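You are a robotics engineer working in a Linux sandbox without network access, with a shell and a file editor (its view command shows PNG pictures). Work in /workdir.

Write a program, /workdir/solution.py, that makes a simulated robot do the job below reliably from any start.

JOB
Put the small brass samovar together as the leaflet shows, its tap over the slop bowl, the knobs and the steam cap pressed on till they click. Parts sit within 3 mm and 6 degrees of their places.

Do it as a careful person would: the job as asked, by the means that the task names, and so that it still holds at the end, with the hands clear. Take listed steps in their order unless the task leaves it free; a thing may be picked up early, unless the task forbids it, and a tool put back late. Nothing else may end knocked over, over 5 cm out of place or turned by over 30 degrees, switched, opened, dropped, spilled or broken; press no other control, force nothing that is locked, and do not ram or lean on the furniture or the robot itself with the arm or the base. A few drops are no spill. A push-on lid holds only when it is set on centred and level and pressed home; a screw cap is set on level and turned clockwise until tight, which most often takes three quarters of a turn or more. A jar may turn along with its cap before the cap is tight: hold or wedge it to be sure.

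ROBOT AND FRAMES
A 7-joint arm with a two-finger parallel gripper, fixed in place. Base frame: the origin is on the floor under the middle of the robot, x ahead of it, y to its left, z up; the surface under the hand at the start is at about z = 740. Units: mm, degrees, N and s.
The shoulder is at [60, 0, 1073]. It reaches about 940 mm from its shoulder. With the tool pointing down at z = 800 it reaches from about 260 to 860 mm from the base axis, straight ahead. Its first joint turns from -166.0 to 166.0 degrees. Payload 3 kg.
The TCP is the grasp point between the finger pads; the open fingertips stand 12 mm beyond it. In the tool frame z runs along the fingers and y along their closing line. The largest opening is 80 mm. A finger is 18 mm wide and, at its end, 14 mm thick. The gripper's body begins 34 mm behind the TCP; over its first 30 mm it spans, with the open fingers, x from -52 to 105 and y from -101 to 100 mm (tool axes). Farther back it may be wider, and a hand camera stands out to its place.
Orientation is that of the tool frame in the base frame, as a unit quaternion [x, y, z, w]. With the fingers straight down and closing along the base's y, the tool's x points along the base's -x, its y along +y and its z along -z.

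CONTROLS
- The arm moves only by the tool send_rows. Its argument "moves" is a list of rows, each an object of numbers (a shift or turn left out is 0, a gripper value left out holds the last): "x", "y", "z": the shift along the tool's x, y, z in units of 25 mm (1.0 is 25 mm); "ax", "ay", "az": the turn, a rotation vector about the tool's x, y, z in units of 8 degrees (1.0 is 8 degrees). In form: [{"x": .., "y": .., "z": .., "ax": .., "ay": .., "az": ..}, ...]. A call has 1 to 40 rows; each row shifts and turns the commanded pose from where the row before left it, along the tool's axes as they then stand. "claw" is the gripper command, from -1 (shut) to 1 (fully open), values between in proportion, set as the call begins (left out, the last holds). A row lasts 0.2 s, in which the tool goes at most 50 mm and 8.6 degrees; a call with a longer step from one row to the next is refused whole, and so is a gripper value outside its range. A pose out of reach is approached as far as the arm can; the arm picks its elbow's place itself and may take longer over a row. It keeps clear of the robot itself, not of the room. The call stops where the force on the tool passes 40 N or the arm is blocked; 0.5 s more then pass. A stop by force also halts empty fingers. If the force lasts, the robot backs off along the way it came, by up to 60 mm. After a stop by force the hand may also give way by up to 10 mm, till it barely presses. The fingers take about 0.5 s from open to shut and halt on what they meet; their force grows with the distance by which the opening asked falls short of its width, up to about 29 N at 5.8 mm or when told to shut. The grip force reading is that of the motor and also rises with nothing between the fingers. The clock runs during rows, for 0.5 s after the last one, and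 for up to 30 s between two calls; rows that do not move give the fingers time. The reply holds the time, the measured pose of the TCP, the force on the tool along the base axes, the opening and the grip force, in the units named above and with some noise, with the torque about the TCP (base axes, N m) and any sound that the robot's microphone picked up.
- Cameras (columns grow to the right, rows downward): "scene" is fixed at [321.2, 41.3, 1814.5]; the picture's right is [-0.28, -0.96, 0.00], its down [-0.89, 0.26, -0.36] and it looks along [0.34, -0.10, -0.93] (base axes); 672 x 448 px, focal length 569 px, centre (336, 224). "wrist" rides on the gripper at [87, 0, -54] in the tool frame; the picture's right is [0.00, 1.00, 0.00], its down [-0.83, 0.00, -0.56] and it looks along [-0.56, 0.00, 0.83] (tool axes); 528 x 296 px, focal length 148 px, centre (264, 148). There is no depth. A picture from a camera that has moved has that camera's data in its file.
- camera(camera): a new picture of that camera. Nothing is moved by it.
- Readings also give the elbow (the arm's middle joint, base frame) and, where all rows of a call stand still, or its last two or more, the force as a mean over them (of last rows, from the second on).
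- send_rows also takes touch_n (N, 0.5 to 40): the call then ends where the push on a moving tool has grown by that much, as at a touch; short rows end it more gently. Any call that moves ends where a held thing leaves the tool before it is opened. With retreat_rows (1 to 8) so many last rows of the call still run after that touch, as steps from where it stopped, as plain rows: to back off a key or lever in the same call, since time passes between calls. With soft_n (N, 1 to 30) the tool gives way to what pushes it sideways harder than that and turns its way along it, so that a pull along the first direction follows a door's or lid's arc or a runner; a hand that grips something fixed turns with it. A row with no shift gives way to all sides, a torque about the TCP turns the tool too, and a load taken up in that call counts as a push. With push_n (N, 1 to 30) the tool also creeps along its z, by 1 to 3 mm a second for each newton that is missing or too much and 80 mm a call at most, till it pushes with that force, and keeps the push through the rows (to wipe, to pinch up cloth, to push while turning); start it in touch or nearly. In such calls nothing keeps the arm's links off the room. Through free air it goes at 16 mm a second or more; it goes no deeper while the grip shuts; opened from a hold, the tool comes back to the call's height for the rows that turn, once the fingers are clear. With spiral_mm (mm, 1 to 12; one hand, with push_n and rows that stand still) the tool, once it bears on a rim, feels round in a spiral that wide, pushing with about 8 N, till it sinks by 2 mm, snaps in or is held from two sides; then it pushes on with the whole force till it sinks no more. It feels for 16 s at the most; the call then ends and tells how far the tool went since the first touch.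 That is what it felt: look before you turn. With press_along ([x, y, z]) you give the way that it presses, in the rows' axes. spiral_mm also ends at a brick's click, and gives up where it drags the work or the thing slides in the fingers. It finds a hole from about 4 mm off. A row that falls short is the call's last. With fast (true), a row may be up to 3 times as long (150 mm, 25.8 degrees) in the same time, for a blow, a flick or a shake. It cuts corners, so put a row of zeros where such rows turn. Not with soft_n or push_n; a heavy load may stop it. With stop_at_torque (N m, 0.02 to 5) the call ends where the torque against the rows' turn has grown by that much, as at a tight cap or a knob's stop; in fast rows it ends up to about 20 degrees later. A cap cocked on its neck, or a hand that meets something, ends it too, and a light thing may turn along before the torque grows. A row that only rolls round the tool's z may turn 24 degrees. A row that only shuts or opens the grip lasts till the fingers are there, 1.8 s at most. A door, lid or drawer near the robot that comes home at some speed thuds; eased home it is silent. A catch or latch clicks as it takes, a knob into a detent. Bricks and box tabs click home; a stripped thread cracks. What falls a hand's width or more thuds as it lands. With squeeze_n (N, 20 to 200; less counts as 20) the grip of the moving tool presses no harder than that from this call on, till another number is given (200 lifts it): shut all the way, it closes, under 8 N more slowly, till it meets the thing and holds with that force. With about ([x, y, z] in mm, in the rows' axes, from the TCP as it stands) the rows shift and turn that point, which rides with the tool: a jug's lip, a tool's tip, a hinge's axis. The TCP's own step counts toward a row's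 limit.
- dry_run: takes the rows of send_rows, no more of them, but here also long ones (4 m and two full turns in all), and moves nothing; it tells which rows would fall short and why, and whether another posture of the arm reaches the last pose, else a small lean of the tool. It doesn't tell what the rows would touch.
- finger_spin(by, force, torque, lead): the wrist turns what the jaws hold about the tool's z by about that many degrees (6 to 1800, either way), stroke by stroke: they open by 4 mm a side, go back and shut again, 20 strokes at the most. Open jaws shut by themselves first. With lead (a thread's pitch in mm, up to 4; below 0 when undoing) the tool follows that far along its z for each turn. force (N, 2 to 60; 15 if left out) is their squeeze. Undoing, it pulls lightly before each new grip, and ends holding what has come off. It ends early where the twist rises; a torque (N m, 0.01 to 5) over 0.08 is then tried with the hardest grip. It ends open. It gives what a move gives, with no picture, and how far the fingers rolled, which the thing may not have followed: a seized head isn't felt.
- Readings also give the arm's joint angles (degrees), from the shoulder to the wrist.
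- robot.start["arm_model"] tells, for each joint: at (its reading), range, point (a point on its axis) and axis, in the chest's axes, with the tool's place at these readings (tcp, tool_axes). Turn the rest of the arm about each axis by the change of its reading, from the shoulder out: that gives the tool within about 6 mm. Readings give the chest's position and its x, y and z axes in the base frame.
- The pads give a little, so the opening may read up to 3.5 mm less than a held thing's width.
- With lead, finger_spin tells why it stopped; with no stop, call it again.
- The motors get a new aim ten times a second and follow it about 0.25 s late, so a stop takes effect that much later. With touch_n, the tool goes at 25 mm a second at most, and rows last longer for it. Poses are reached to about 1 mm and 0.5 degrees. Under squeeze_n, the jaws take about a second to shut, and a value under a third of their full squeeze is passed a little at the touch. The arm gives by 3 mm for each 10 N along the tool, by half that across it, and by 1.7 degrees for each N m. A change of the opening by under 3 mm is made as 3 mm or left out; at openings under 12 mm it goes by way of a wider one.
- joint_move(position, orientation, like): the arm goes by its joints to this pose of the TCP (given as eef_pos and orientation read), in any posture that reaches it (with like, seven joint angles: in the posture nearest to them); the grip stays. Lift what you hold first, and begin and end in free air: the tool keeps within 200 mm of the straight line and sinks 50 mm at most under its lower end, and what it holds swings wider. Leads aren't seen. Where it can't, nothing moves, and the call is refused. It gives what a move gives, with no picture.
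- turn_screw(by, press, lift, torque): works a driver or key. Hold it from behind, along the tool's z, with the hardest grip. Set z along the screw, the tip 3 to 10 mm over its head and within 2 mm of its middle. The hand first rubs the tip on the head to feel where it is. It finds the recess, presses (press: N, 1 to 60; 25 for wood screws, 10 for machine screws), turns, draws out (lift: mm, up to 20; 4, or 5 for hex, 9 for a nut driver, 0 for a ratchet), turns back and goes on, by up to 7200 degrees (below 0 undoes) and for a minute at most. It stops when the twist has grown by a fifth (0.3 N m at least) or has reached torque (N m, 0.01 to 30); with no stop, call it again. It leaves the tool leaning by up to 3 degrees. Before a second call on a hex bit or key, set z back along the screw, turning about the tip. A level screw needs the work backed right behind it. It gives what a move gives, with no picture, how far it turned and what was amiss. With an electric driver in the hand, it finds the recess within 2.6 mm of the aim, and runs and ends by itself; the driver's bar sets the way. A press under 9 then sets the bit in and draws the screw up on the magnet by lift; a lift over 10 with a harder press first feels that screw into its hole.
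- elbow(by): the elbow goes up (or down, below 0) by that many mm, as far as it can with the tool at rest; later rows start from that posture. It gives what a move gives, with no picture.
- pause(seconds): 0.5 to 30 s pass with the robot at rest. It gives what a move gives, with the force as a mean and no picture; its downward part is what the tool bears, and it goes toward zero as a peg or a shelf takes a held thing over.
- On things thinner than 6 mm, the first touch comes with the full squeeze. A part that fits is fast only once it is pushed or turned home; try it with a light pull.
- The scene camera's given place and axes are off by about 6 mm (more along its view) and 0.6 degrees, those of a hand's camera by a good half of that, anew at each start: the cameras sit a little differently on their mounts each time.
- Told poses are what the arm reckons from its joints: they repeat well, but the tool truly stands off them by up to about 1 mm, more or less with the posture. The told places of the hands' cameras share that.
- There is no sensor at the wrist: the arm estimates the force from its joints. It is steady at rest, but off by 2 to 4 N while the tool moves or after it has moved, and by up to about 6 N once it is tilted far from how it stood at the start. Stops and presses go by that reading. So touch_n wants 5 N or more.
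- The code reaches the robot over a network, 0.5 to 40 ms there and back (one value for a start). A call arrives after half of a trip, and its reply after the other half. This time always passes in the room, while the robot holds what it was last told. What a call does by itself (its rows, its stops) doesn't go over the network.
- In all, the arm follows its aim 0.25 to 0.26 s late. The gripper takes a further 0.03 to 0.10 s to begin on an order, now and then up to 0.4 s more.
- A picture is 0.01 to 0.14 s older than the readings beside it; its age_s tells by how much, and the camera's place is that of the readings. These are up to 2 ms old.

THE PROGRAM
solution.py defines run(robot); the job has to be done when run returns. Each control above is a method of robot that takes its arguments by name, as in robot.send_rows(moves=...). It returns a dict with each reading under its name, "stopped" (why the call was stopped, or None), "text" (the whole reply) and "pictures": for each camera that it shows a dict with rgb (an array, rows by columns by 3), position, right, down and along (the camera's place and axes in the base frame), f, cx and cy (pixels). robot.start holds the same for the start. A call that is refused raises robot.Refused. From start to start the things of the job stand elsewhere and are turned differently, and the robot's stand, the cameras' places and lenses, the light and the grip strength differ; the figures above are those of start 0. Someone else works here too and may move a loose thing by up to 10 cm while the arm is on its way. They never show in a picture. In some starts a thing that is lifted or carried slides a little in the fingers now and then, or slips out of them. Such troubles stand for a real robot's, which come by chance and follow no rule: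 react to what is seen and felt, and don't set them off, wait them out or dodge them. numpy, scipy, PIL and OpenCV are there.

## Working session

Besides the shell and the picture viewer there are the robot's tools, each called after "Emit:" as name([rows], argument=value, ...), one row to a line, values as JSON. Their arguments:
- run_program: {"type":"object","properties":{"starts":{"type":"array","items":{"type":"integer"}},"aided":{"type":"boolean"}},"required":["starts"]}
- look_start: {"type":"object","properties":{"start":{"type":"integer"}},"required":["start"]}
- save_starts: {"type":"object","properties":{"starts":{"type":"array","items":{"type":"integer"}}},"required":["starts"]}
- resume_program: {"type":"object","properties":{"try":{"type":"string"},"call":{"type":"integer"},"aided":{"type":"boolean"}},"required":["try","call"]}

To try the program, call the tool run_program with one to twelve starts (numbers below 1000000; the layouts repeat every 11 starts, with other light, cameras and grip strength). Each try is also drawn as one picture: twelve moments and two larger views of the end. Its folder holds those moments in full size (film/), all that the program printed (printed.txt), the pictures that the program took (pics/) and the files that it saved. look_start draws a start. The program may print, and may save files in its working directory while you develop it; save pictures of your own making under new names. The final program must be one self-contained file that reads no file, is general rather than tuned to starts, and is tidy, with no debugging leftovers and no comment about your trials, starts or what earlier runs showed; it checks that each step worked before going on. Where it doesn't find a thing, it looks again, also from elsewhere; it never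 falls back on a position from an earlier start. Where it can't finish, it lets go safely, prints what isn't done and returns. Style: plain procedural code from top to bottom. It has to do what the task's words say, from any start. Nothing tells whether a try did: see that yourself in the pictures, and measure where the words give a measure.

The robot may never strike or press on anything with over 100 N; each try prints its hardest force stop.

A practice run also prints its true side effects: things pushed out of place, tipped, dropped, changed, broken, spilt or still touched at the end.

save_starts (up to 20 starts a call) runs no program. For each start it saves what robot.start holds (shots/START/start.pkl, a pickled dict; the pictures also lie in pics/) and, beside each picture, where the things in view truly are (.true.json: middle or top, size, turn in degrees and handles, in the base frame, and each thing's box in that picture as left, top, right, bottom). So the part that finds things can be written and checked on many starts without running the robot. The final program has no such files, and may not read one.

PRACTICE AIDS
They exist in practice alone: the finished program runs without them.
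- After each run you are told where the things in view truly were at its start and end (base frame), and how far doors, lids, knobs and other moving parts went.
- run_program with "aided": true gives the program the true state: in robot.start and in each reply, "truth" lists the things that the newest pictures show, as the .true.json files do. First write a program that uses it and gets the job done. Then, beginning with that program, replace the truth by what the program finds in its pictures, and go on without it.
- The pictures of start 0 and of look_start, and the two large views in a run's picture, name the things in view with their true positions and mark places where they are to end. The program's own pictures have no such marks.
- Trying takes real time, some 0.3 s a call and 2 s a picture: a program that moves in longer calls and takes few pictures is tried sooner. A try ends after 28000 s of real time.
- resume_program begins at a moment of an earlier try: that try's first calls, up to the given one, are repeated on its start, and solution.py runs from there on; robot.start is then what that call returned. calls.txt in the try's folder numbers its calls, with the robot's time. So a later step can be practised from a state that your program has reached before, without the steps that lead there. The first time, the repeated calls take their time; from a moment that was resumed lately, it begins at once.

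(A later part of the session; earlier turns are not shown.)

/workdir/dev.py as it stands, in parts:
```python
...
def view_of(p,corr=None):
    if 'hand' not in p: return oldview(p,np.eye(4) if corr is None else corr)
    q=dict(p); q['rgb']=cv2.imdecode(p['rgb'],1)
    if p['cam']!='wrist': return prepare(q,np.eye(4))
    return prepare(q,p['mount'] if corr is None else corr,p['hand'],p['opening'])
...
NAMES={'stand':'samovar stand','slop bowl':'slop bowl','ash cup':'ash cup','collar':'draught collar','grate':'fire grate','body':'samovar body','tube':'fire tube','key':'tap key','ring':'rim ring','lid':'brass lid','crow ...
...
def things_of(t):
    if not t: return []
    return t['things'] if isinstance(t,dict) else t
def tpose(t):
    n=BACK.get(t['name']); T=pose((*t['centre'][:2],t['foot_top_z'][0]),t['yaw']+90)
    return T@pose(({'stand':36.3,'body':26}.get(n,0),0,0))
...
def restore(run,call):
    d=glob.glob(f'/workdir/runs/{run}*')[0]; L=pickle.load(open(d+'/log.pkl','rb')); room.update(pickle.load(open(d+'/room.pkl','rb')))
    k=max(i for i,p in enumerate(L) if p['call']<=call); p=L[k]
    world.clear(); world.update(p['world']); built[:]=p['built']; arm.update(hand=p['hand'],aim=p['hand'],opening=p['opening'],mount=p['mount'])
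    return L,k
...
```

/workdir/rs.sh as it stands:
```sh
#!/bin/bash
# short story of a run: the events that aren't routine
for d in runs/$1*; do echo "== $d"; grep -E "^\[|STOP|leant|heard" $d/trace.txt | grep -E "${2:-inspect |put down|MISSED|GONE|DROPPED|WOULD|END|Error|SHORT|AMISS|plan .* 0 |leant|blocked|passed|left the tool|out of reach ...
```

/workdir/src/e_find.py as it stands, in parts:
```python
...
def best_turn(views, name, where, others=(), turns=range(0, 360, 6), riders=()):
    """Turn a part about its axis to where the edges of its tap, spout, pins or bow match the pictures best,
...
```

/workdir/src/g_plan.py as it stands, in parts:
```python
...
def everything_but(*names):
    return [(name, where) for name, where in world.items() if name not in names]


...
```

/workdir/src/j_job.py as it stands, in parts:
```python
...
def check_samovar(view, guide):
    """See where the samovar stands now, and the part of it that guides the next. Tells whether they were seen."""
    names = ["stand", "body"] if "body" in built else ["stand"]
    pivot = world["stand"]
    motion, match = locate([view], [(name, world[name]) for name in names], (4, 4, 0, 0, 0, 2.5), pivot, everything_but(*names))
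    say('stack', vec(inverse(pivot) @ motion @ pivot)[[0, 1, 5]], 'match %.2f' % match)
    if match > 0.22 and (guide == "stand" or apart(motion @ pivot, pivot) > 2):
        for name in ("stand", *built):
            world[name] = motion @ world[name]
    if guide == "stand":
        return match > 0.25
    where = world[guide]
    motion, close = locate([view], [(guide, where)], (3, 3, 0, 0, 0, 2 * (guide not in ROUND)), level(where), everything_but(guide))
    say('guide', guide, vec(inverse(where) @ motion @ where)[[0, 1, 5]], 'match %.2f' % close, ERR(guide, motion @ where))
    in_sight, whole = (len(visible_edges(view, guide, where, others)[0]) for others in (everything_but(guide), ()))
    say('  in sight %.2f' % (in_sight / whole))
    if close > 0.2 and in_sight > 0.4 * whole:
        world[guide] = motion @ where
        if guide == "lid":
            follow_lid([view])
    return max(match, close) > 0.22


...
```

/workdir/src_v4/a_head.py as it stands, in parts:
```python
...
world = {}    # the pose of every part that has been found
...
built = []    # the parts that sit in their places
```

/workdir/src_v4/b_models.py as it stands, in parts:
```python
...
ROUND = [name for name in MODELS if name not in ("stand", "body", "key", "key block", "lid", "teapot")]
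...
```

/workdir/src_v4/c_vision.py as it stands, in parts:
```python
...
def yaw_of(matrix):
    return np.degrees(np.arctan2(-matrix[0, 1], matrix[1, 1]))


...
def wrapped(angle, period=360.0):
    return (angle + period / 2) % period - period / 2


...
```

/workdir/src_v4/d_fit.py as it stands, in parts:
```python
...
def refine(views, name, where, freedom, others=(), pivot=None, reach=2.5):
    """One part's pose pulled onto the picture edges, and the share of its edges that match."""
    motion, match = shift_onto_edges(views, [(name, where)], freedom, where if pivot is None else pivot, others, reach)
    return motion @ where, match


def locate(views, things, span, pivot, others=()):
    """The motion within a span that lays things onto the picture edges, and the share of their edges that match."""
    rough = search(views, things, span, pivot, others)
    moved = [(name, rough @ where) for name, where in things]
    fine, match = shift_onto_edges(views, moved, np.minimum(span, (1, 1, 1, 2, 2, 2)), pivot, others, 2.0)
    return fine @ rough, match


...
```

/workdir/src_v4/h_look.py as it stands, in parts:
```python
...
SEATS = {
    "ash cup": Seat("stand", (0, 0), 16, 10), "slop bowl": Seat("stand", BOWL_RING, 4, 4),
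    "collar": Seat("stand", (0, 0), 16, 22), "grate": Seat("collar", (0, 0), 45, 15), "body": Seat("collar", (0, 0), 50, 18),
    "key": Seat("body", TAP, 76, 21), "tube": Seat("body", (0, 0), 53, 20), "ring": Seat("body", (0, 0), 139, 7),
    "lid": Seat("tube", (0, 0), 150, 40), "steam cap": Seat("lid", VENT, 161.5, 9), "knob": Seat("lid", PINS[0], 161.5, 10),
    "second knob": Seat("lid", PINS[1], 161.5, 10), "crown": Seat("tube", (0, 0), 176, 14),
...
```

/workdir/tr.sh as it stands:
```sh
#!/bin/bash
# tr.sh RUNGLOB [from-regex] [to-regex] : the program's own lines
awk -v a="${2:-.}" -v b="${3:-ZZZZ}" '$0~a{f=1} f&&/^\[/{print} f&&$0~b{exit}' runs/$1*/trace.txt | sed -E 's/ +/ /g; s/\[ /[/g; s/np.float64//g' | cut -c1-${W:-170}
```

Emit:
run_program(starts=[15,16,4,11,12,13], aided=true)

```text
start 15: the program ran to its end; ended at 693 s after 380 calls; force stops 0; side effects: none; picture: runs/030_start15/film.png
truly, at the start (base frame, mm): samovar stand middle [713.0, 12.0, 753.0], turned -90.0 degrees; slop bowl middle [534.0, 45.0, 753.0], turned -121.0 degrees; ash cup middle [550.0, 252.0, 751.0], turned -117.0 degrees; draught collar middle [465.0, 249.0, 762.0], turned -129.0 degrees; fire grate middle [574.0, 439.0, 751.0], turned -67.0 degrees; samovar body middle [753.0, 223.0, 788.0], turned -85.0 degrees; fire tube middle [844.0, 363.0, 808.0], turned -93.0 degrees; tap key middle [534.0, -88.0, 772.0], turned -118.0 degrees; rim ring middle [840.0, -166.0, 748.0], turned -87.0 degrees; brass lid middle [834.0, -345.0, 753.0], turned -88.0 degrees; samovar crown middle [630.0, -126.0, 760.0], turned -60.0 degrees; flowered teapot middle [705.0, -258.0, 768.0], turned -87.0 degrees; leaf sieve middle [674.0, -432.0, 760.0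], turned -105.0 degrees; china lid middle [532.0, -388.0, 754.0], turned -84.0 degrees; lid knob middle [628.0, -224.0, 751.0], turned -82.0 degrees; lid knob middle [484.0, -168.0, 751.0], turned -109.0 degrees
truly, at the end (base frame, mm): samovar stand middle [713.0, 12.0, 753.0], turned -90.0 degrees; slop bowl middle [646.0, 12.0, 757.0], turned -120.0 degrees; draught collar middle [750.0, 12.0, 778.0], turned -157.0 degrees; samovar body middle [724.0, 12.0, 838.0], turned -89.0 degrees; tap key middle [666.0, 11.0, 842.0], turned -90.0 degrees; rim ring middle [751.0, 13.0, 887.0], turned -147.0 degrees; brass lid middle [751.0, 13.0, 903.0], turned -90.0 degrees; samovar crown middle [750.0, 12.0, 936.0], turned -44.0 degrees; flowered teapot middle [750.0, 12.0, 974.0], turned -90.0 degrees; leaf sieve middle [750.0, 12.0, 992.0], turned -75.0 degrees; china lid middle [750.0, 12.0, 1019.0], turned -38.0 degrees; lid knob middle [751.0, -28.0, 912.0], turned -142.0 degrees; lid knob middle [751.0, 54.0, 912.0], turned -20.0 degrees; key block middle [534.0, -88.0, 753.0], turned -118.0 degrees

start 16: the program ran to its end; ended at 682 s after 374 calls; force stops 0; side effects: none; picture: runs/030_start16/film.png
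truly, at the start (base frame, mm): samovar stand middle [693.0, 6.0, 753.0], turned -92.0 degrees; slop bowl middle [527.0, 56.0, 753.0], turned -68.0 degrees; ash cup middle [611.0, 184.0, 751.0], turned -119.0 degrees; draught collar middle [486.0, 268.0, 762.0], turned -78.0 degrees; fire grate middle [637.0, 361.0, 751.0], turned -92.0 degrees; samovar body middle [758.0, 208.0, 788.0], turned -110.0 degrees; fire tube middle [750.0, 437.0, 808.0], turned -88.0 degrees; tap key middle [513.0, -41.0, 772.0], turned -84.0 degrees; rim ring middle [825.0, -171.0, 748.0], turned -104.0 degrees; brass lid middle [856.0, -335.0, 753.0], turned -98.0 degrees; samovar crown middle [644.0, -133.0, 760.0], turned -92.0 degrees; flowered teapot middle [649.0, -249.0, 768.0], turned -88.0 degrees; leaf sieve middle [710.0, -426.0, 760.0], turned -121.0 degrees; china lid middle [461.0, -360.0, 754.0], turned -64.0 degrees; lid knob middle [543.0, -229.0, 751.0], turned -88.0 degrees; lid knob middle [479.0, -174.0, 751.0], turned -106.0 degrees
truly, at the end (base frame, mm): samovar stand middle [693.0, 6.0, 753.0], turned -92.0 degrees; slop bowl middle [624.0, 9.0, 757.0], turned -100.0 degrees; draught collar middle [730.0, 4.0, 778.0], turned -110.0 degrees; samovar body middle [704.0, 6.0, 838.0], turned -92.0 degrees; tap key middle [646.0, 8.0, 842.0], turned -93.0 degrees; rim ring middle [729.0, 4.0, 887.0], turned -91.0 degrees; brass lid middle [728.0, 4.0, 903.0], turned -97.0 degrees; samovar crown middle [730.0, 4.0, 936.0], turned -140.0 degrees; flowered teapot middle [730.0, 4.0, 974.0], turned -93.0 degrees; leaf sieve middle [730.0, 4.0, 992.0], turned -93.0 degrees; china lid middle [731.0, 4.0, 1019.0], turned -21.0 degrees; lid knob middle [733.0, 44.0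, 912.0], turned 31.0 degrees; lid knob middle [724.0, -37.0, 912.0], turned -18.0 degrees; key block middle [513.0, -41.0, 753.0], turned -84.0 degrees

start 4: the program ran to its end; ended at 685 s after 378 calls; force stops 0; side effects: none; picture: runs/030_start4/film.png
truly, at the start (base frame, mm): samovar stand middle [713.0, 12.0, 753.0], turned -90.0 degrees; slop bowl middle [534.0, 45.0, 753.0], turned -121.0 degrees; ash cup middle [550.0, 252.0, 751.0], turned -117.0 degrees; draught collar middle [465.0, 249.0, 762.0], turned -129.0 degrees; fire grate middle [574.0, 439.0, 751.0], turned -67.0 degrees; samovar body middle [753.0, 223.0, 788.0], turned -85.0 degrees; fire tube middle [844.0, 363.0, 808.0], turned -93.0 degrees; tap key middle [534.0, -88.0, 772.0], turned -118.0 degrees; rim ring middle [840.0, -166.0, 748.0], turned -87.0 degrees; brass lid middle [834.0, -345.0, 753.0], turned -88.0 degrees; samovar crown middle [630.0, -126.0, 760.0], turned -60.0 degrees; flowered teapot middle [705.0, -258.0, 768.0], turned -87.0 degrees; leaf sieve middle [674.0, -432.0, 760.0], turned -105.0 degrees; china lid middle [532.0, -388.0, 754.0], turned -84.0 degrees; lid knob middle [628.0, -224.0, 751.0], turned -82.0 degrees; lid knob middle [484.0, -168.0, 751.0], turned -109.0 degrees
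truly, at the end (base frame, mm): samovar stand middle [713.0, 12.0, 753.0], turned -90.0 degrees; slop bowl middle [645.0, 12.0, 757.0], turned -121.0 degrees; draught collar middle [750.0, 12.0, 778.0], turned -158.0 degrees; samovar body middle [723.0, 12.0, 838.0], turned -91.0 degrees; tap key middle [665.0, 13.0, 842.0], turned -90.0 degrees; rim ring middle [749.0, 12.0, 887.0], turned -149.0 degrees; brass lid middle [748.0, 12.0, 903.0], turned -90.0 degrees; samovar crown middle [749.0, 12.0, 936.0], turned -45.0 degrees; flowered teapot middle [750.0, 12.0, 974.0], turned -87.0 degrees; leaf sieve middle [749.0, 12.0, 992.0], turned -75.0 degrees; china lid middle [749.0, 13.0, 1019.0], turned -34.0 degrees; lid knob middle [749.0, -29.0, 912.0], turned -157.0 degrees; lid knob middle [748.0, 53.0, 912.0], turned -170.0 degrees; steam cap middle [789.0, 12.0, 910.0], turned -50.0 degrees; key block middle [534.0, -88.0, 753.0], turned -118.0 degrees

start 11: the program ran to its end; ended at 754 s after 422 calls; force stops 0; side effects: none; picture: runs/030_start11/film.png
truly, at the start (base frame, mm): samovar stand middle [755.0, 3.0, 753.0], turned -100.0 degrees; slop bowl middle [536.0, 48.0, 753.0], turned -57.0 degrees; ash cup middle [545.0, 226.0, 751.0], turned -72.0 degrees; draught collar middle [677.0, 236.0, 762.0], turned -79.0 degrees; fire grate middle [575.0, 394.0, 751.0], turned -100.0 degrees; samovar body middle [835.0, 233.0, 788.0], turned -100.0 degrees; fire tube middle [698.0, 311.0, 808.0], turned -92.0 degrees; tap key middle [549.0, -100.0, 772.0], turned -86.0 degrees; rim ring middle [858.0, -186.0, 748.0], turned -90.0 degrees; brass lid middle [838.0, -334.0, 753.0], turned -65.0 degrees; samovar crown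 middle [737.0, -151.0, 760.0], turned -89.0 degrees; flowered teapot middle [688.0, -262.0, 768.0], turned -85.0 degrees; leaf sieve middle [717.0, -369.0, 760.0], turned -85.0 degrees; china lid middle [557.0, -360.0, 754.0], turned -92.0 degrees; lid knob middle [648.0, -145.0, 751.0], turned -59.0 degrees; lid knob middle [470.0, -188.0, 751.0], turned -96.0 degrees
truly, at the end (base frame, mm): samovar stand middle [755.0, 3.0, 753.0], turned -100.0 degrees; slop bowl middle [689.0, 15.0, 757.0], turned -52.0 degrees; draught collar middle [791.0, -3.0, 778.0], turned -100.0 degrees; samovar body middle [765.0, 3.0, 838.0], turned -102.0 degrees; tap key middle [708.0, 15.0, 842.0], turned -102.0 degrees; rim ring middle [791.0, -3.0, 887.0], turned -131.0 degrees; brass lid middle [790.0, -3.0, 903.0], turned -104.0 degrees; samovar crown middle [791.0, -3.0, 936.0], turned -144.0 degrees; flowered teapot middle [791.0, -4.0, 974.0], turned -103.0 degrees; leaf sieve middle [792.0, -5.0, 992.0], turned -50.0 degrees; china lid middle [793.0, -5.0, 1019.0], turned -54.0 degrees; lid knob middle [780.0, -43.0, 912.0], turned 36.0 degrees; lid knob middle [799.0, 37.0, 912.0], turned -2.0 degrees; key block middle [549.0, -100.0, 753.0], turned -86.0 degrees

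start 12: the program ran to its end; ended at 813 s after 429 calls; force stops 0; side effects: none; picture: runs/030_start12/film.png
truly, at the start (base frame, mm): samovar stand middle [792.0, 18.0, 753.0], turned -85.0 degrees; slop bowl middle [617.0, 101.0, 753.0], turned -71.0 degrees; ash cup middle [498.0, 184.0, 751.0], turned -65.0 degrees; draught collar middle [481.0, 264.0, 762.0], turned -114.0 degrees; fire grate middle [608.0, 349.0, 751.0], turned -123.0 degrees; samovar body middle [793.0, 219.0, 788.0], turned -87.0 degrees; fire tube middle [733.0, 405.0, 808.0], turned -71.0 degrees; tap key middle [505.0, -29.0, 772.0], turned -117.0 degrees; rim ring middle [838.0, -194.0, 748.0], turned -81.0 degrees; brass lid middle [845.0, -346.0, 753.0], turned -89.0 degrees; samovar crown middle [611.0, -96.0, 760.0], turned -69.0 degrees; flowered teapot middle [679.0, -257.0, 768.0], turned -104.0 degrees; leaf sieve middle [730.0, -368.0, 760.0], turned -87.0 degrees; china lid middle [496.0, -365.0, 754.0], turned -59.0 degrees; lid knob middle [495.0, -136.0, 751.0], turned -74.0 degrees; lid knob middle [602.0, -224.0, 751.0], turned -73.0 degrees
truly, at the end (base frame, mm): samovar stand middle [792.0, 18.0, 753.0], turned -85.0 degrees; slop bowl middle [725.0, 12.0, 757.0], turned -81.0 degrees; draught collar middle [829.0, 22.0, 778.0], turned -138.0 degrees; samovar body middle [802.0, 19.0, 838.0], turned -85.0 degrees; tap key middle [744.0, 14.0, 842.0], turned -86.0 degrees; rim ring middle [829.0, 21.0, 887.0], turned -61.0 degrees; brass lid middle [828.0, 21.0, 903.0], turned -85.0 degrees; samovar crown middle [829.0, 22.0, 936.0], turned -49.0 degrees; flowered teapot middle [828.0, 22.0, 974.0], turned -85.0 degrees;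 leaf sieve middle [829.0, 22.0, 992.0], turned -52.0 degrees; china lid middle [828.0, 21.0, 1019.0], turned -9.0 degrees; lid knob middle [824.0, 62.0, 912.0], turned -97.0 degrees; lid knob middle [832.0, -20.0, 912.0], turned 26.0 degrees; key block middle [505.0, -29.0, 753.0], turned -117.0 degrees

start 13: the program ran to its end; ended at 707 s after 396 calls; force stops 0; side effects: none; picture: runs/030_start13/film.png
truly, at the start (base frame, mm): samovar stand middle [771.0, -14.0, 753.0], turned -92.0 degrees; slop bowl middle [531.0, 25.0, 753.0], turned -62.0 degrees; ash cup middle [503.0, 168.0, 751.0], turned -87.0 degrees; draught collar middle [536.0, 309.0, 762.0], turned -99.0 degrees; fire grate middle [499.0, 399.0, 751.0], turned -126.0 degrees; samovar body middle [738.0, 225.0, 788.0], turned -87.0 degrees; fire tube middle [898.0, 268.0, 808.0], turned -101.0 degrees; tap key middle [591.0, -123.0, 772.0], turned -81.0 degrees; rim ring middle [831.0, -190.0, 748.0], turned -82.0 degrees; brass lid middle [801.0, -343.0, 753.0], turned -80.0 degrees; samovar crown middle [698.0, -146.0, 760.0], turned -89.0 degrees; flowered teapot middle [656.0, -285.0, 768.0], turned -91.0 degrees; leaf sieve middle [682.0, -390.0, 760.0], turned -81.0 degrees; china lid middle [497.0, -284.0, 754.0], turned -67.0 degrees; lid knob middle [497.0, -101.0, 751.0], turned -126.0 degrees; lid knob middle [534.0, -222.0, 751.0], turned -94.0 degrees
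truly, at the end (base frame, mm): samovar stand middle [771.0, -14.0, 753.0], turned -92.0 degrees; slop bowl middle [703.0, -11.0, 757.0], turned -64.0 degrees; draught collar middle [807.0, -16.0, 778.0], turned -131.0 degrees; samovar body middle [781.0, -14.0, 838.0], turned -92.0 degrees; tap key middle [723.0, -12.0, 842.0], turned -91.0 degrees; rim ring middle [807.0, -15.0, 887.0], turned -144.0 degrees; brass lid middle [806.0, -15.0, 903.0], turned -93.0 degrees; samovar crown middle [807.0, -15.0, 936.0], turned -91.0 degrees; flowered teapot middle [808.0, -15.0, 974.0], turned -92.0 degrees; leaf sieve middle [808.0, -16.0, 992.0], turned -53.0 degrees; china lid middle [808.0, -15.0, 1019.0], turned -39.0 degrees; lid knob middle [809.0, 26.0, 912.0], turned 173.0 degrees; lid knob middle [804.0, -56.0, 912.0], turned -171.0 degrees; steam cap middle [847.0, -17.0, 910.0], turned -100.0 degrees; key block middle [591.0, -123.0, 753.0], turned -81.0 degrees
```

```bash
cd /workdir && W=125 ./rs.sh 030 'inspect |put down|MISSED|GONE|DROPPED|WOULD|END|Error|SHORT|REVIEW|TILTED|SLID|pressed F|plan .* 0 |leant|blocked|passed|left the tool|out of reach'
```

```text
== runs/030_start11
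[50] GONE ['collar']
[62] inspect collar at [618. 279.7 762.9] 0.64 [618.7 280.3 740. ] t0 d0 TRUE [619.0, 280.0, 762.0] t0
[234] SHORT (0, 0) [0.2 -0.3 8.2] 1.7
[238] SHORT (0, 0) [0.4 -0. 7.4] 2.8
[242] SHORT (-1.3, 0) [-0.6 -0.1 7.5] 2.7
[246] SHORT (1.3, 0) [2. -0.3 8.9] 2.4
[251] pressed False 11.1 [0.9 0.3 6.4]
[252] SHORT (0, 1.3) [0.3 1.3 6.4] 3.6
[256] SHORT (0, -1.3) [0.4 -1.5 8.7] 1.5
[260] SHORT (1.6, 1.6) [1.6 1.5 8.1] 9.4
[310] REVIEW slop bowl [0.7 0.1 0. 0. 0. 15.3] match 0.41 True err [-0.1 -0.2 0. ]
[319] REVIEW key [0.3 0.5 0. 0. 0. 1.9] match 0.35 True err [-0.6 0.1 0. ] 2.6
[327] REVIEW lid [-0.1 0. -0. 0. 0. -3.8] match 0.28 True err [0.4 0.2 -0. ] 0.2
[405] REVIEW china lid [1.5 -0.2 0. 0. 0. 44.9] match 0.27 True err [0.1 -0.4 0. ]
[412] REVIEW teapot [-0.7 -1. -0. 0. 0. -1.8] match 0.27 True err [-0.5 0.3 -0. ] 1.1
[421] REVIEW key [0.8 -0. 0. 0. 0. 0.3] match 0.30 True err [-0.2 -0.5 0. ] 1.0
[422] END built 16 pictures 121 cpu 89
== runs/030_start12
[193] SLID
[214] put_in_place/set_in send_ t 405.2 [665.2, 147.0, 801.6] F [0.8, 1.0, 1.0] w 0.0 23.4 STOP stopped in row 6: the held th
[215] DROPPED knob [664.9 148. 782.5] yaw -65 tilt 0
[228] inspect knob at [702. 90.7 749. ] 0.77 [708.9 83.3 748. ] t86 d128 TRUE [702.0, 92.0, 749.0] t86
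[239] put down knob ('[600. 160. 758.7] yaw 30 tilt 56', 'tilt 10')
[252] inspect knob at [595.1 157.8 751.4] 0.83 [596.2 158. 740.9] t1 d71 TRUE [597.0, 158.0, 751.0] t0
[292] SHORT (0, 0) [0.7 0.1 7.9] 1.5
[317] REVIEW slop bowl [-0. -0.3 0. 0. 0. -14.9] match 0.39 True err [-0.3 0. 0. ]
[326] REVIEW key [-0.2 -0.5 0. -0. -0. -179.4] match 0.38 True err [-0.4 -0.3 0. ] -178.6
[334] REVIEW lid [-0.5 -0.1 0. 0. 0. -0.2] match 0.37 True err [-0.1 0.1 0. ] -0.1
[411] REVIEW china lid [-0.8 0.2 0. 0. 0. 44.9] match 0.34 True err [-0.3 1. 0. ]
[418] REVIEW teapot [-1. -0.1 0. 0. 0. 0.4] match 0.26 True err [-0.6 -0.7 0. ] 0.6
[428] REVIEW key [-0.1 -0.5 0. -0. -0. -179.8] match 0.44 True err [-0.3 -0.3 0. ] -179.0
[429] END built 16 pictures 125 cpu 83
== runs/030_start13
[221] SHORT (0, 0) [0.6 0.1 9.1] -1.2
[225] SHORT (0, 0) [0.6 0.4 8.3] -0.2
[257] SHORT (0, 0) [0.3 -0.2 7.5] 0.8
[261] SHORT (0, 0) [0.1 -0.5 7.4] 7.2
[285] REVIEW slop bowl [-0.2 0.3 0. 0. 0. 0.1] match 0.41 True err [0. -0.3 0. ]
[293] REVIEW key [-0.2 0.1 0. -0. -0. -178.8] match 0.32 True err [-0.7 -0.1 0. ] 180.0
[301] REVIEW lid [-1.4 -1. -0. 0. 0. -0.9] match 0.35 True err [0.3 -0.7 -0. ] 0.0
[379] REVIEW china lid [0.8 0.9 0. 0. 0. 30.2] match 0.30 True err [0.5 -0.3 0. ]
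[387] REVIEW teapot [0.5 -1.7 0. 0. 0. -0.4] match 0.24 True err [-0.2 -2.1 0. ] -0.4
[395] REVIEW key [-0.4 -0. 0. -0. -0. -178.7] match 0.38 True err [-0.9 -0.2 0. ] -179.9
[396] END built 16 pictures 113 cpu 81
== runs/030_start15
[212] SHORT (0, 0) [0.2 0.5 7.4] 5.3
[241] SHORT (0, 0) [0.5 -0.6 7.1] -0.3
[245] SHORT (0, 0) [0. -0. 7.3] -0.7
[267] REVIEW slop bowl [1.1 -0. 0. 0. 0. 0. ] match 0.49 True err [-0.3 -0.3 0. ]
[275] REVIEW key [0.4 -0.5 0. 0. 0. 179.6] match 0.44 True err [-0.4 0.2 0. ] -179.9
[281] REVIEW lid [2.3 0.7 -0. 0. 0. -0.6] match 0.33 True err [0.3 0.4 -0. ] -0.2
[362] REVIEW china lid [1.1 0.1 0. 0. 0. 44.8] match 0.35 True err [0.4 1. 0. ]
[369] REVIEW teapot [-0.1 -0.4 0. 0. 0. 0.1] match 0.30 True err [-0.8 -0.2 0. ] 0.4
[379] REVIEW key [0.4 -0.4 0. -0. -0. -179.7] match 0.46 True err [-0.5 0.3 0. ] -179.2
[380] END built 16 pictures 112 cpu 78
== runs/030_start16
[76] SLID
[263] REVIEW slop bowl [-0.4 -0.3 0. 0. 0. -30. ] match 0.53 True err [1. 0.8 0. ]
[273] REVIEW key [0. 0.2 0. 0. 0. 179.7] match 0.45 True err [0.2 1. 0. ] -179.7
[280] REVIEW lid [-0.4 -1. -0. 0. 0. -4. ] match 0.35 True err [1.2 0.7 -0. ] 0.7
[358] REVIEW china lid [1. 0.7 0. 0. 0. 45. ] match 0.33 True err [0.4 1.7 0. ]
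[365] REVIEW teapot [-0.2 -0.1 -0. 0. 0. -0.2] match 0.29 True err [0.4 1.7 -0. ] 0.5
[373] REVIEW key [-0.1 0. 0. 0. 0. 179.6] match 0.47 True err [0. 0.8 0. ] -179.8
[374] END built 16 pictures 109 cpu 79
== runs/030_start4
[266] REVIEW slop bowl [0.4 0.1 0. 0. 0. -0.2] match 0.44 True err [0.3 0.2 0. ]
[275] REVIEW key [-0.3 0.7 0. -0. -0. -176.5] match 0.36 True err [-0.8 0.8 0. ] -177.6
[283] REVIEW lid [-2.7 1.6 -0. 0. 0. -0. ] match 0.39 False err [-0.7 0.3 -0. ] 0.1
[311] SLID
[348] SLID
[362] REVIEW china lid [0.3 0.3 0. 0. 0. 45. ] match 0.33 True err [0.4 -0.2 0. ]
[369] REVIEW teapot [0.3 0.7 0. 0. 0. 3.9] match 0.27 True err [-0.4 0.5 0. ] 1.0
[377] REVIEW key [0.1 -0. 0. -0. -0. -176.8] match 0.39 True err [-0.5 0.1 0. ] -177.9
[378] END built 16 pictures 109 cpu 76
```

```bash
cd /workdir && cat hist.py; python3 hist.py 030_start11 'body|brass lid' | cut -c1-140; echo; python3 hist.py 030_start16 'body|brass lid' | cut -c1-140
```

```text
import pickle,sys,glob
# hist.py RUN regex : changes of the true poses
import re
L=pickle.load(open(glob.glob('runs/'+sys.argv[1]+'*')[0]+'/log.pkl','rb')); last={}
for p in L:
    t=p['truth']; t=(t['things'] if isinstance(t,dict) else t) or []
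    for x in t:
        if re.search(sys.argv[2],x['name']):
            v=(*x['centre'],x['yaw'],x['tilt']); o=last.get(x['name'])
            if o is None or max(abs(a-b) for a,b in zip(v,o))>1: print(p['call'],x['name'],v,p['tag']); last[x['name']]=v
2 samovar body (835.0, 233.0, 788.0, -100.0, 0) survey
2 brass lid (838.0, -334.0, 753.0, -65.0, 0) survey
109 samovar body (764.0, 1.0, 868.0, -101.0, 0) install/put_in_place/set_in
115 samovar body (765.0, 2.0, 838.0, -101.0, 0) install/put_in_place
186 brass lid (790.0, -4.0, 957.0, -103.0, 0) install/put_in_place/set_in
192 brass lid (790.0, -3.0, 903.0, -104.0, 0) install/put_in_place

2 samovar body (758.0, 208.0, 788.0, -110.0, 0) survey
2 brass lid (856.0, -335.0, 753.0, -98.0, 0) survey
93 samovar body (704.0, 6.0, 868.0, -93.0, 0) install/put_in_place/set_in
99 samovar body (704.0, 6.0, 838.0, -92.0, 0) install/put_in_place
170 brass lid (729.0, 4.0, 957.0, -97.0, 0) install/put_in_place/set_in
176 brass lid (729.0, 4.0, 903.0, -97.0, 0) install/put_in_place
```

```bash
cd /workdir && for r in 030_start11 030_start16 030_start13; do W=130 ./tr.sh $r 'plan lid' 'plan knob' | grep -E "sight lid|gripped lid|placed lid|\] lid |plan lid"; done; W=130 ./tr.sh 030_start11 'plan body' 'plan tube' | grep -E "sight body|gripped|placed|guide|stack|lowered"
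```

```text
[170] plan lid 34 [('5.47', '[838.9 -334.2 769.4] yaw -30 tilt 20', 0, 48)]
[173] sight lid [837.7 -334. 740. ] yaw 25 tilt 0 match 0.52 shape 0.96 err [-0.3 0. 0. ] -0.4
[173] plan lid 30 [('6.28', '[837.7 -334. 769.4] yaw -30 tilt 20', 0, 48)]
[175] sight lid [837.8 -334. 740. ] yaw 25 tilt 0 match 0.51 shape 0.96 err [-0.2 0. 0. ] -0.1
[177] sight lid [837.8 -334. 740. ] yaw 25 tilt 0 match 0.41 shape 0.96 err [-0.2 0. 0. ] 0.0
[181] gripped lid 47.7 match 0.30 [-1. -0.3 0.2 0.1 -0.1 0.1] err [-1.4 0.9 0. ] -0.1
[192] placed lid [0.4 0.7 0. ] match 0.30 err [-0. 0.8 0. ] 2.1
[205] lid [-0. 0. -0.1] match 0.28 err [-0. 0.4 0. ] 0.1
[157] plan lid 17 [('5.93', '[857.7 -334.5 769.8] yaw -24 tilt 28', 0, 48)]
[159] sight lid [857.2 -333.4 740. ] yaw -7 tilt 0 match 0.41 shape 0.96 err [1.2 1.6 0. ] 0.9
[161] sight lid [857.2 -333. 740. ] yaw -8 tilt 0 match 0.45 shape 0.95 err [1.2 2. 0. ] 0.3
[165] gripped lid 47.8 match 0.35 [-0. 0.1 -0.2 -0. 0.4 -0.2] err [0.8 2.8 0. ] 0.3
[176] placed lid [-0.3 -0.3 0. ] match 0.39 err [0.3 1.4 0. ] 4.2
[190] lid [0. 0. -0.9] match 0.34 err [-0.9 1.2 0. ] 0.5
[162] plan lid 65 [('2.83', '[801.9 -343.2 768.1] yaw -24 tilt 8', 0, 48)]
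[164] sight lid [801.7 -343.5 740. ] yaw 8 tilt 0 match 0.55 shape 0.95 err [0.7 -0.5 0. ] -2.1
[166] sight lid [801.6 -343.3 740. ] yaw 9 tilt 0 match 0.53 shape 0.96 err [0.6 -0.3 0. ] -1.1
[170] gripped lid 48.0 match 0.48 [0.4 0. -0.4 0.2 0. -0.1] err [0.7 -0.3 0. ] -1.2
[180] placed lid [-1. 0.4 0. ] match 0.37 err [0.7 -0.4 0. ] -1.7
[193] lid [-0. -0. 0.] match 0.33 err [0.1 -0.1 0. ] 0.1
[100] sight body [860.2 228.7 740. ] yaw -10 tilt 0 match 0.31 shape 0.90 err [-0.5 0.2 -0. ] 0.4
[102] sight body [860.2 228.5 740. ] yaw -10 tilt 0 match 0.30 shape 0.92 err [-0.4 0. -0. ] 0.2
[106] gripped body 74.4 match 0.21 [-0.3 0.4 -0. 0.1 0. 0.7] err [-1. 0.5 -0. ] 0.7
[109] stack [-0.1 -0.2 0.8] match 0.60
[109] guide collar [0.6 0.6 0. ] match 0.44 err [-0.6 -0.2 0. ]
[111] lowered (0, 0) [0.5 1.1 0.4] -2.1
[115] placed body [0.5 1.5 0. ] match 0.27 err [-0.2 0.9 0. ] 0.6
[126] gripped key 26.4 match 0.48 [0.2 0.1 0.3 0. 0.1 0. ] err [-0.2 -0.5 0. ] 0.4
[129] stack [-0.7 0.3 -0. ] match 0.37
[129] guide body [-1.8 0.3 -0.1] match 0.30 err [-1.9 1.4 0. ] 0.5
[131] lowered (0, 0) [0.1 0.4 1.5] 2.1
[135] placed key [0.7 -0.4 0. ] match 0.44 err [-0.3 -0.7 0. ] 0.7
```

```bash
cd /workdir && cat > t36.py <<'E'
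from dev import *
import collections
R=collections.defaultdict(list)
order=list(SEATS)
for d in sorted(glob.glob('runs/029_*'))+sorted(glob.glob('runs/026_*'))+sorted(glob.glob('runs/030_*')):
    L,k=restore(d[5:],50); line=[]
    for i,p in enumerate(L[:-1]):
        if not p['tag'].endswith('set_in') or len(p['built'])>=16: continue
        n=order[len(p['built'])]
        if n in ROUND: continue
        tl=[t for t in things_of(p['truth']) if t['name']==NAMES[n]]
        if not tl: continue
        T=tpose(tl[0]); v=view_of(p); world.clear(); world.update(p['world']); built[:]=p['built']
        w=world[n]; oth=everything_but(n); per=180 if n=='key' else 360
        w=locate([v],[(n,w)],(4,0,13,0,0,0),p['hand'],oth)[0]@w
        w1=best_turn([v],n,w,oth,range(-12,13)); w2,m=refine([v],n,w1,(1,1,1,0,0,3),oth)
        e=[wrapped(yaw_of(x)-yaw_of(T),per) for x in (w,w1,w2)]; R[n].append(e+[m])
for n,v in R.items():
    v=np.array(v); print(n,np.sqrt((v[:,:3]**2).mean(0))); print(v.T.round(1))
E
time python3 t36.py
```

```text
body [0.38 0.38 0.43]
[[-0.4  0.1 -0.2 -0.6  0.2  0.1 -0.   0.2 -0.6 -0.4 -0.   0.3  0.8  0.1 -0.2 -0.5  0.7  0.1]
 [-0.4  0.1 -0.2 -0.6  0.2  0.1 -0.   0.2 -0.6 -0.4 -0.   0.3  0.8  0.1 -0.2 -0.5  0.7  0.1]
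 [-0.2  0.3 -0.2 -0.5  0.1 -0.1 -0.   0.4 -0.6 -0.3 -0.6 -0.   0.5  0.3  0.1 -0.9  0.7  0.5]
 [ 0.3  0.3  0.3  0.3  0.3  0.3  0.4  0.3  0.3  0.3  0.3  0.4  0.3  0.4  0.3  0.3  0.4  0.3]]
key [1.42 2.65 2.17]
[[-0.4  0.1  0.5  1.2  0.1  0.9  1.9 -0.1 -3.   0.5 -4.2 -0.9  0.6 -0.2 -1.2  0.2  0.7  0.4]
 [ 0.6  3.1  2.5  0.2  3.1  0.9 -0.1 -1.1  1.   2.5  4.8 -2.9 -1.4 -3.2  1.8  2.2  2.7 -5.6]
 [ 0.3  1.3  2.3  0.3  2.5  0.9  0.  -0.7  1.3  1.9  4.5 -3.  -1.5 -2.5  0.9  1.7  2.  -4.4]
 [ 0.3  0.5  0.4  0.3  0.4  0.3  0.3  0.4  0.3  0.4  0.3  0.4  0.3  0.4  0.3  0.5  0.4  0.3]]
lid [1.83 2.12 2.26]
[[-0.1 -3.7  1.7 -1.4  1.2 -0.1 -0.1 -0.6  0.4 -0.   0.1  3.  -1.  -1.1 -0.3  4.6 -1.9]
 [-0.1 -0.7  0.7  1.6  0.2  0.9 -0.1  1.4  2.4  4.   0.1 -1.  -3.   0.9 -2.3  5.6 -0.9]
 [-0.6 -0.9  2.3  1.5  0.3  1.6  0.1  2.1  3.1  3.7  0.5 -0.6 -1.6  1.4 -2.5  5.4 -2.6]
 [ 0.4  0.5  0.4  0.3  0.5  0.4  0.5  0.4  0.4  0.3  0.3  0.4  0.3  0.4  0.5  0.4  0.4]]
teapot [1.   0.51 0.44]
[[ 0.4  0.2 -0.1 -0.3  0.2  0.1 -0.3  0.4  0.   0.  -0.2  0.2  3.   0.1  0.2  0.4  0.5 -2.8]
 [ 0.4  0.2 -0.1  0.7  0.2  1.1 -0.3  0.4  1.   0.  -0.2  0.2  1.   0.1  0.2  0.4  0.5  0.2]
 [ 0.6  0.2  0.1  0.4  0.3  0.5  0.   0.1  0.6  0.   0.5  0.5  0.8  0.4  0.3  0.4  0.6  0.4]
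 [ 0.4  0.3  0.4  0.4  0.3  0.4  0.4  0.4  0.3  0.3  0.3  0.3  0.4  0.3  0.4  0.4  0.4  0.4]]
real	0m14.231s
user	0m13.924s
sys	0m0.422s
```

```bash
cd /workdir && for d in runs/029_start{3,8,9} runs/030*; do echo -n "${d:5} "; for p in 'plan lid|placed lid' 'plan crown|placed crown'; do W=130 ./tr.sh ${d:5} "${p%|*}" "${p#*|}" | grep -E "guide|in sight|lowered|SHORT" | sed -E 's/^\[[0-9]+\] //; s/guide tube//; s/match //; s/in sight/vis/; s/lowered \(0, 0\)/L/' | tr '\n' ' '; echo -n '|'; done; echo; done
```

```text
029_start3  [0.6 -0. -0. ] 0.34 err [0.4 -0.6 0. ] vis 0.35 L [1.2 -0. 1.2] 0.2 | [2.3 1.2 -0. ] 0.29 err [2.6 -0.4 0. ] vis 0.22 L [1. -0.4 1.3] 0.3 |
029_start8  [0.4 -0.1 -0. ] 0.54 err [-0.1 0.3 0. ] vis 0.33 L [-0.2 0.4 0.5] 0.7 | [-0.5 -0.5 -0. ] 0.35 err [-1. 0.4 0. ] vis 0.26 L [-0.6 -0.3 0.9] 0.9 |
029_start9  [-1. -0.4 0. ] 0.42 err [-0.5 -0. -0. ] vis 0.26 L [1. -0.4 1. ] -2.4 | [-0.9 -0.1 0. ] 0.34 err [-1.4 0.3 -0. ] vis 0.20 L [0.5 -0.2 1.3] 0.1 |
030_start11  [0.2 -0.2 -0. ] 0.42 err [-0.5 -0.1 -0. ] vis 0.37 L [0.2 0.8 1.6] 0.5 | [1.8 1.3 -0. ] 0.30 err [1.6 0.6 -0. ] vis 0.24 L [0.9 0.1 1. ] 1.7 |
030_start12  [0.5 -0.6 -0. ] 0.47 err [-0.4 -0.5 0. ] vis 0.37 L [0.4 -0.5 1.6] -0.3 | [1.1 1. -0. ] 0.38 err [0.8 0.8 0. ] vis 0.22 L [-0.4 0.7 1.1] 1.5 |
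030_start13  [-2.7 -0.5 -0. ] 0.40 err [-1. 0.5 0. ] vis 0.27 L [-1. 0.3 1.3] -1.8 | [1.3 -1.3 -0. ] 0.30 err [2.7 -1.4 0. ] vis 0.23 L [-0.1 0.1 1.6] -0.5 |
030_start15  [-0. -0.2 -0. ] 0.66 err [-0.1 -0.4 0. ] vis 0.37 L [0.5 0. 0.6] -0.6 | [0.4 0.2 -0. ] 0.48 err [-0.5 -0.3 0. ] vis 0.22 L [-0. -0.5 1.6] -0.6 |
030_start16  [1. 0.9 0. ] 0.50 err [1.9 1.9 0. ] vis 0.34 L [-0.6 -0.4 0.6] 1.5 | [2.9 0. 0. ] 0.37 err [3.1 0.1 0. ] vis 0.24 L [0.5 -0.1 1.2] -1.0 |
030_start4  [-0.3 -1. 0. ] 0.50 err [1.2 0. 0. ] vis 0.37 L [-1.2 -0.3 2.1] -4.6 | [0.2 1.1 0. ] 0.29 err [2.6 0.6 0. ] vis 0.25 L [-0.2 0.2 1.7] -3.1 |
```

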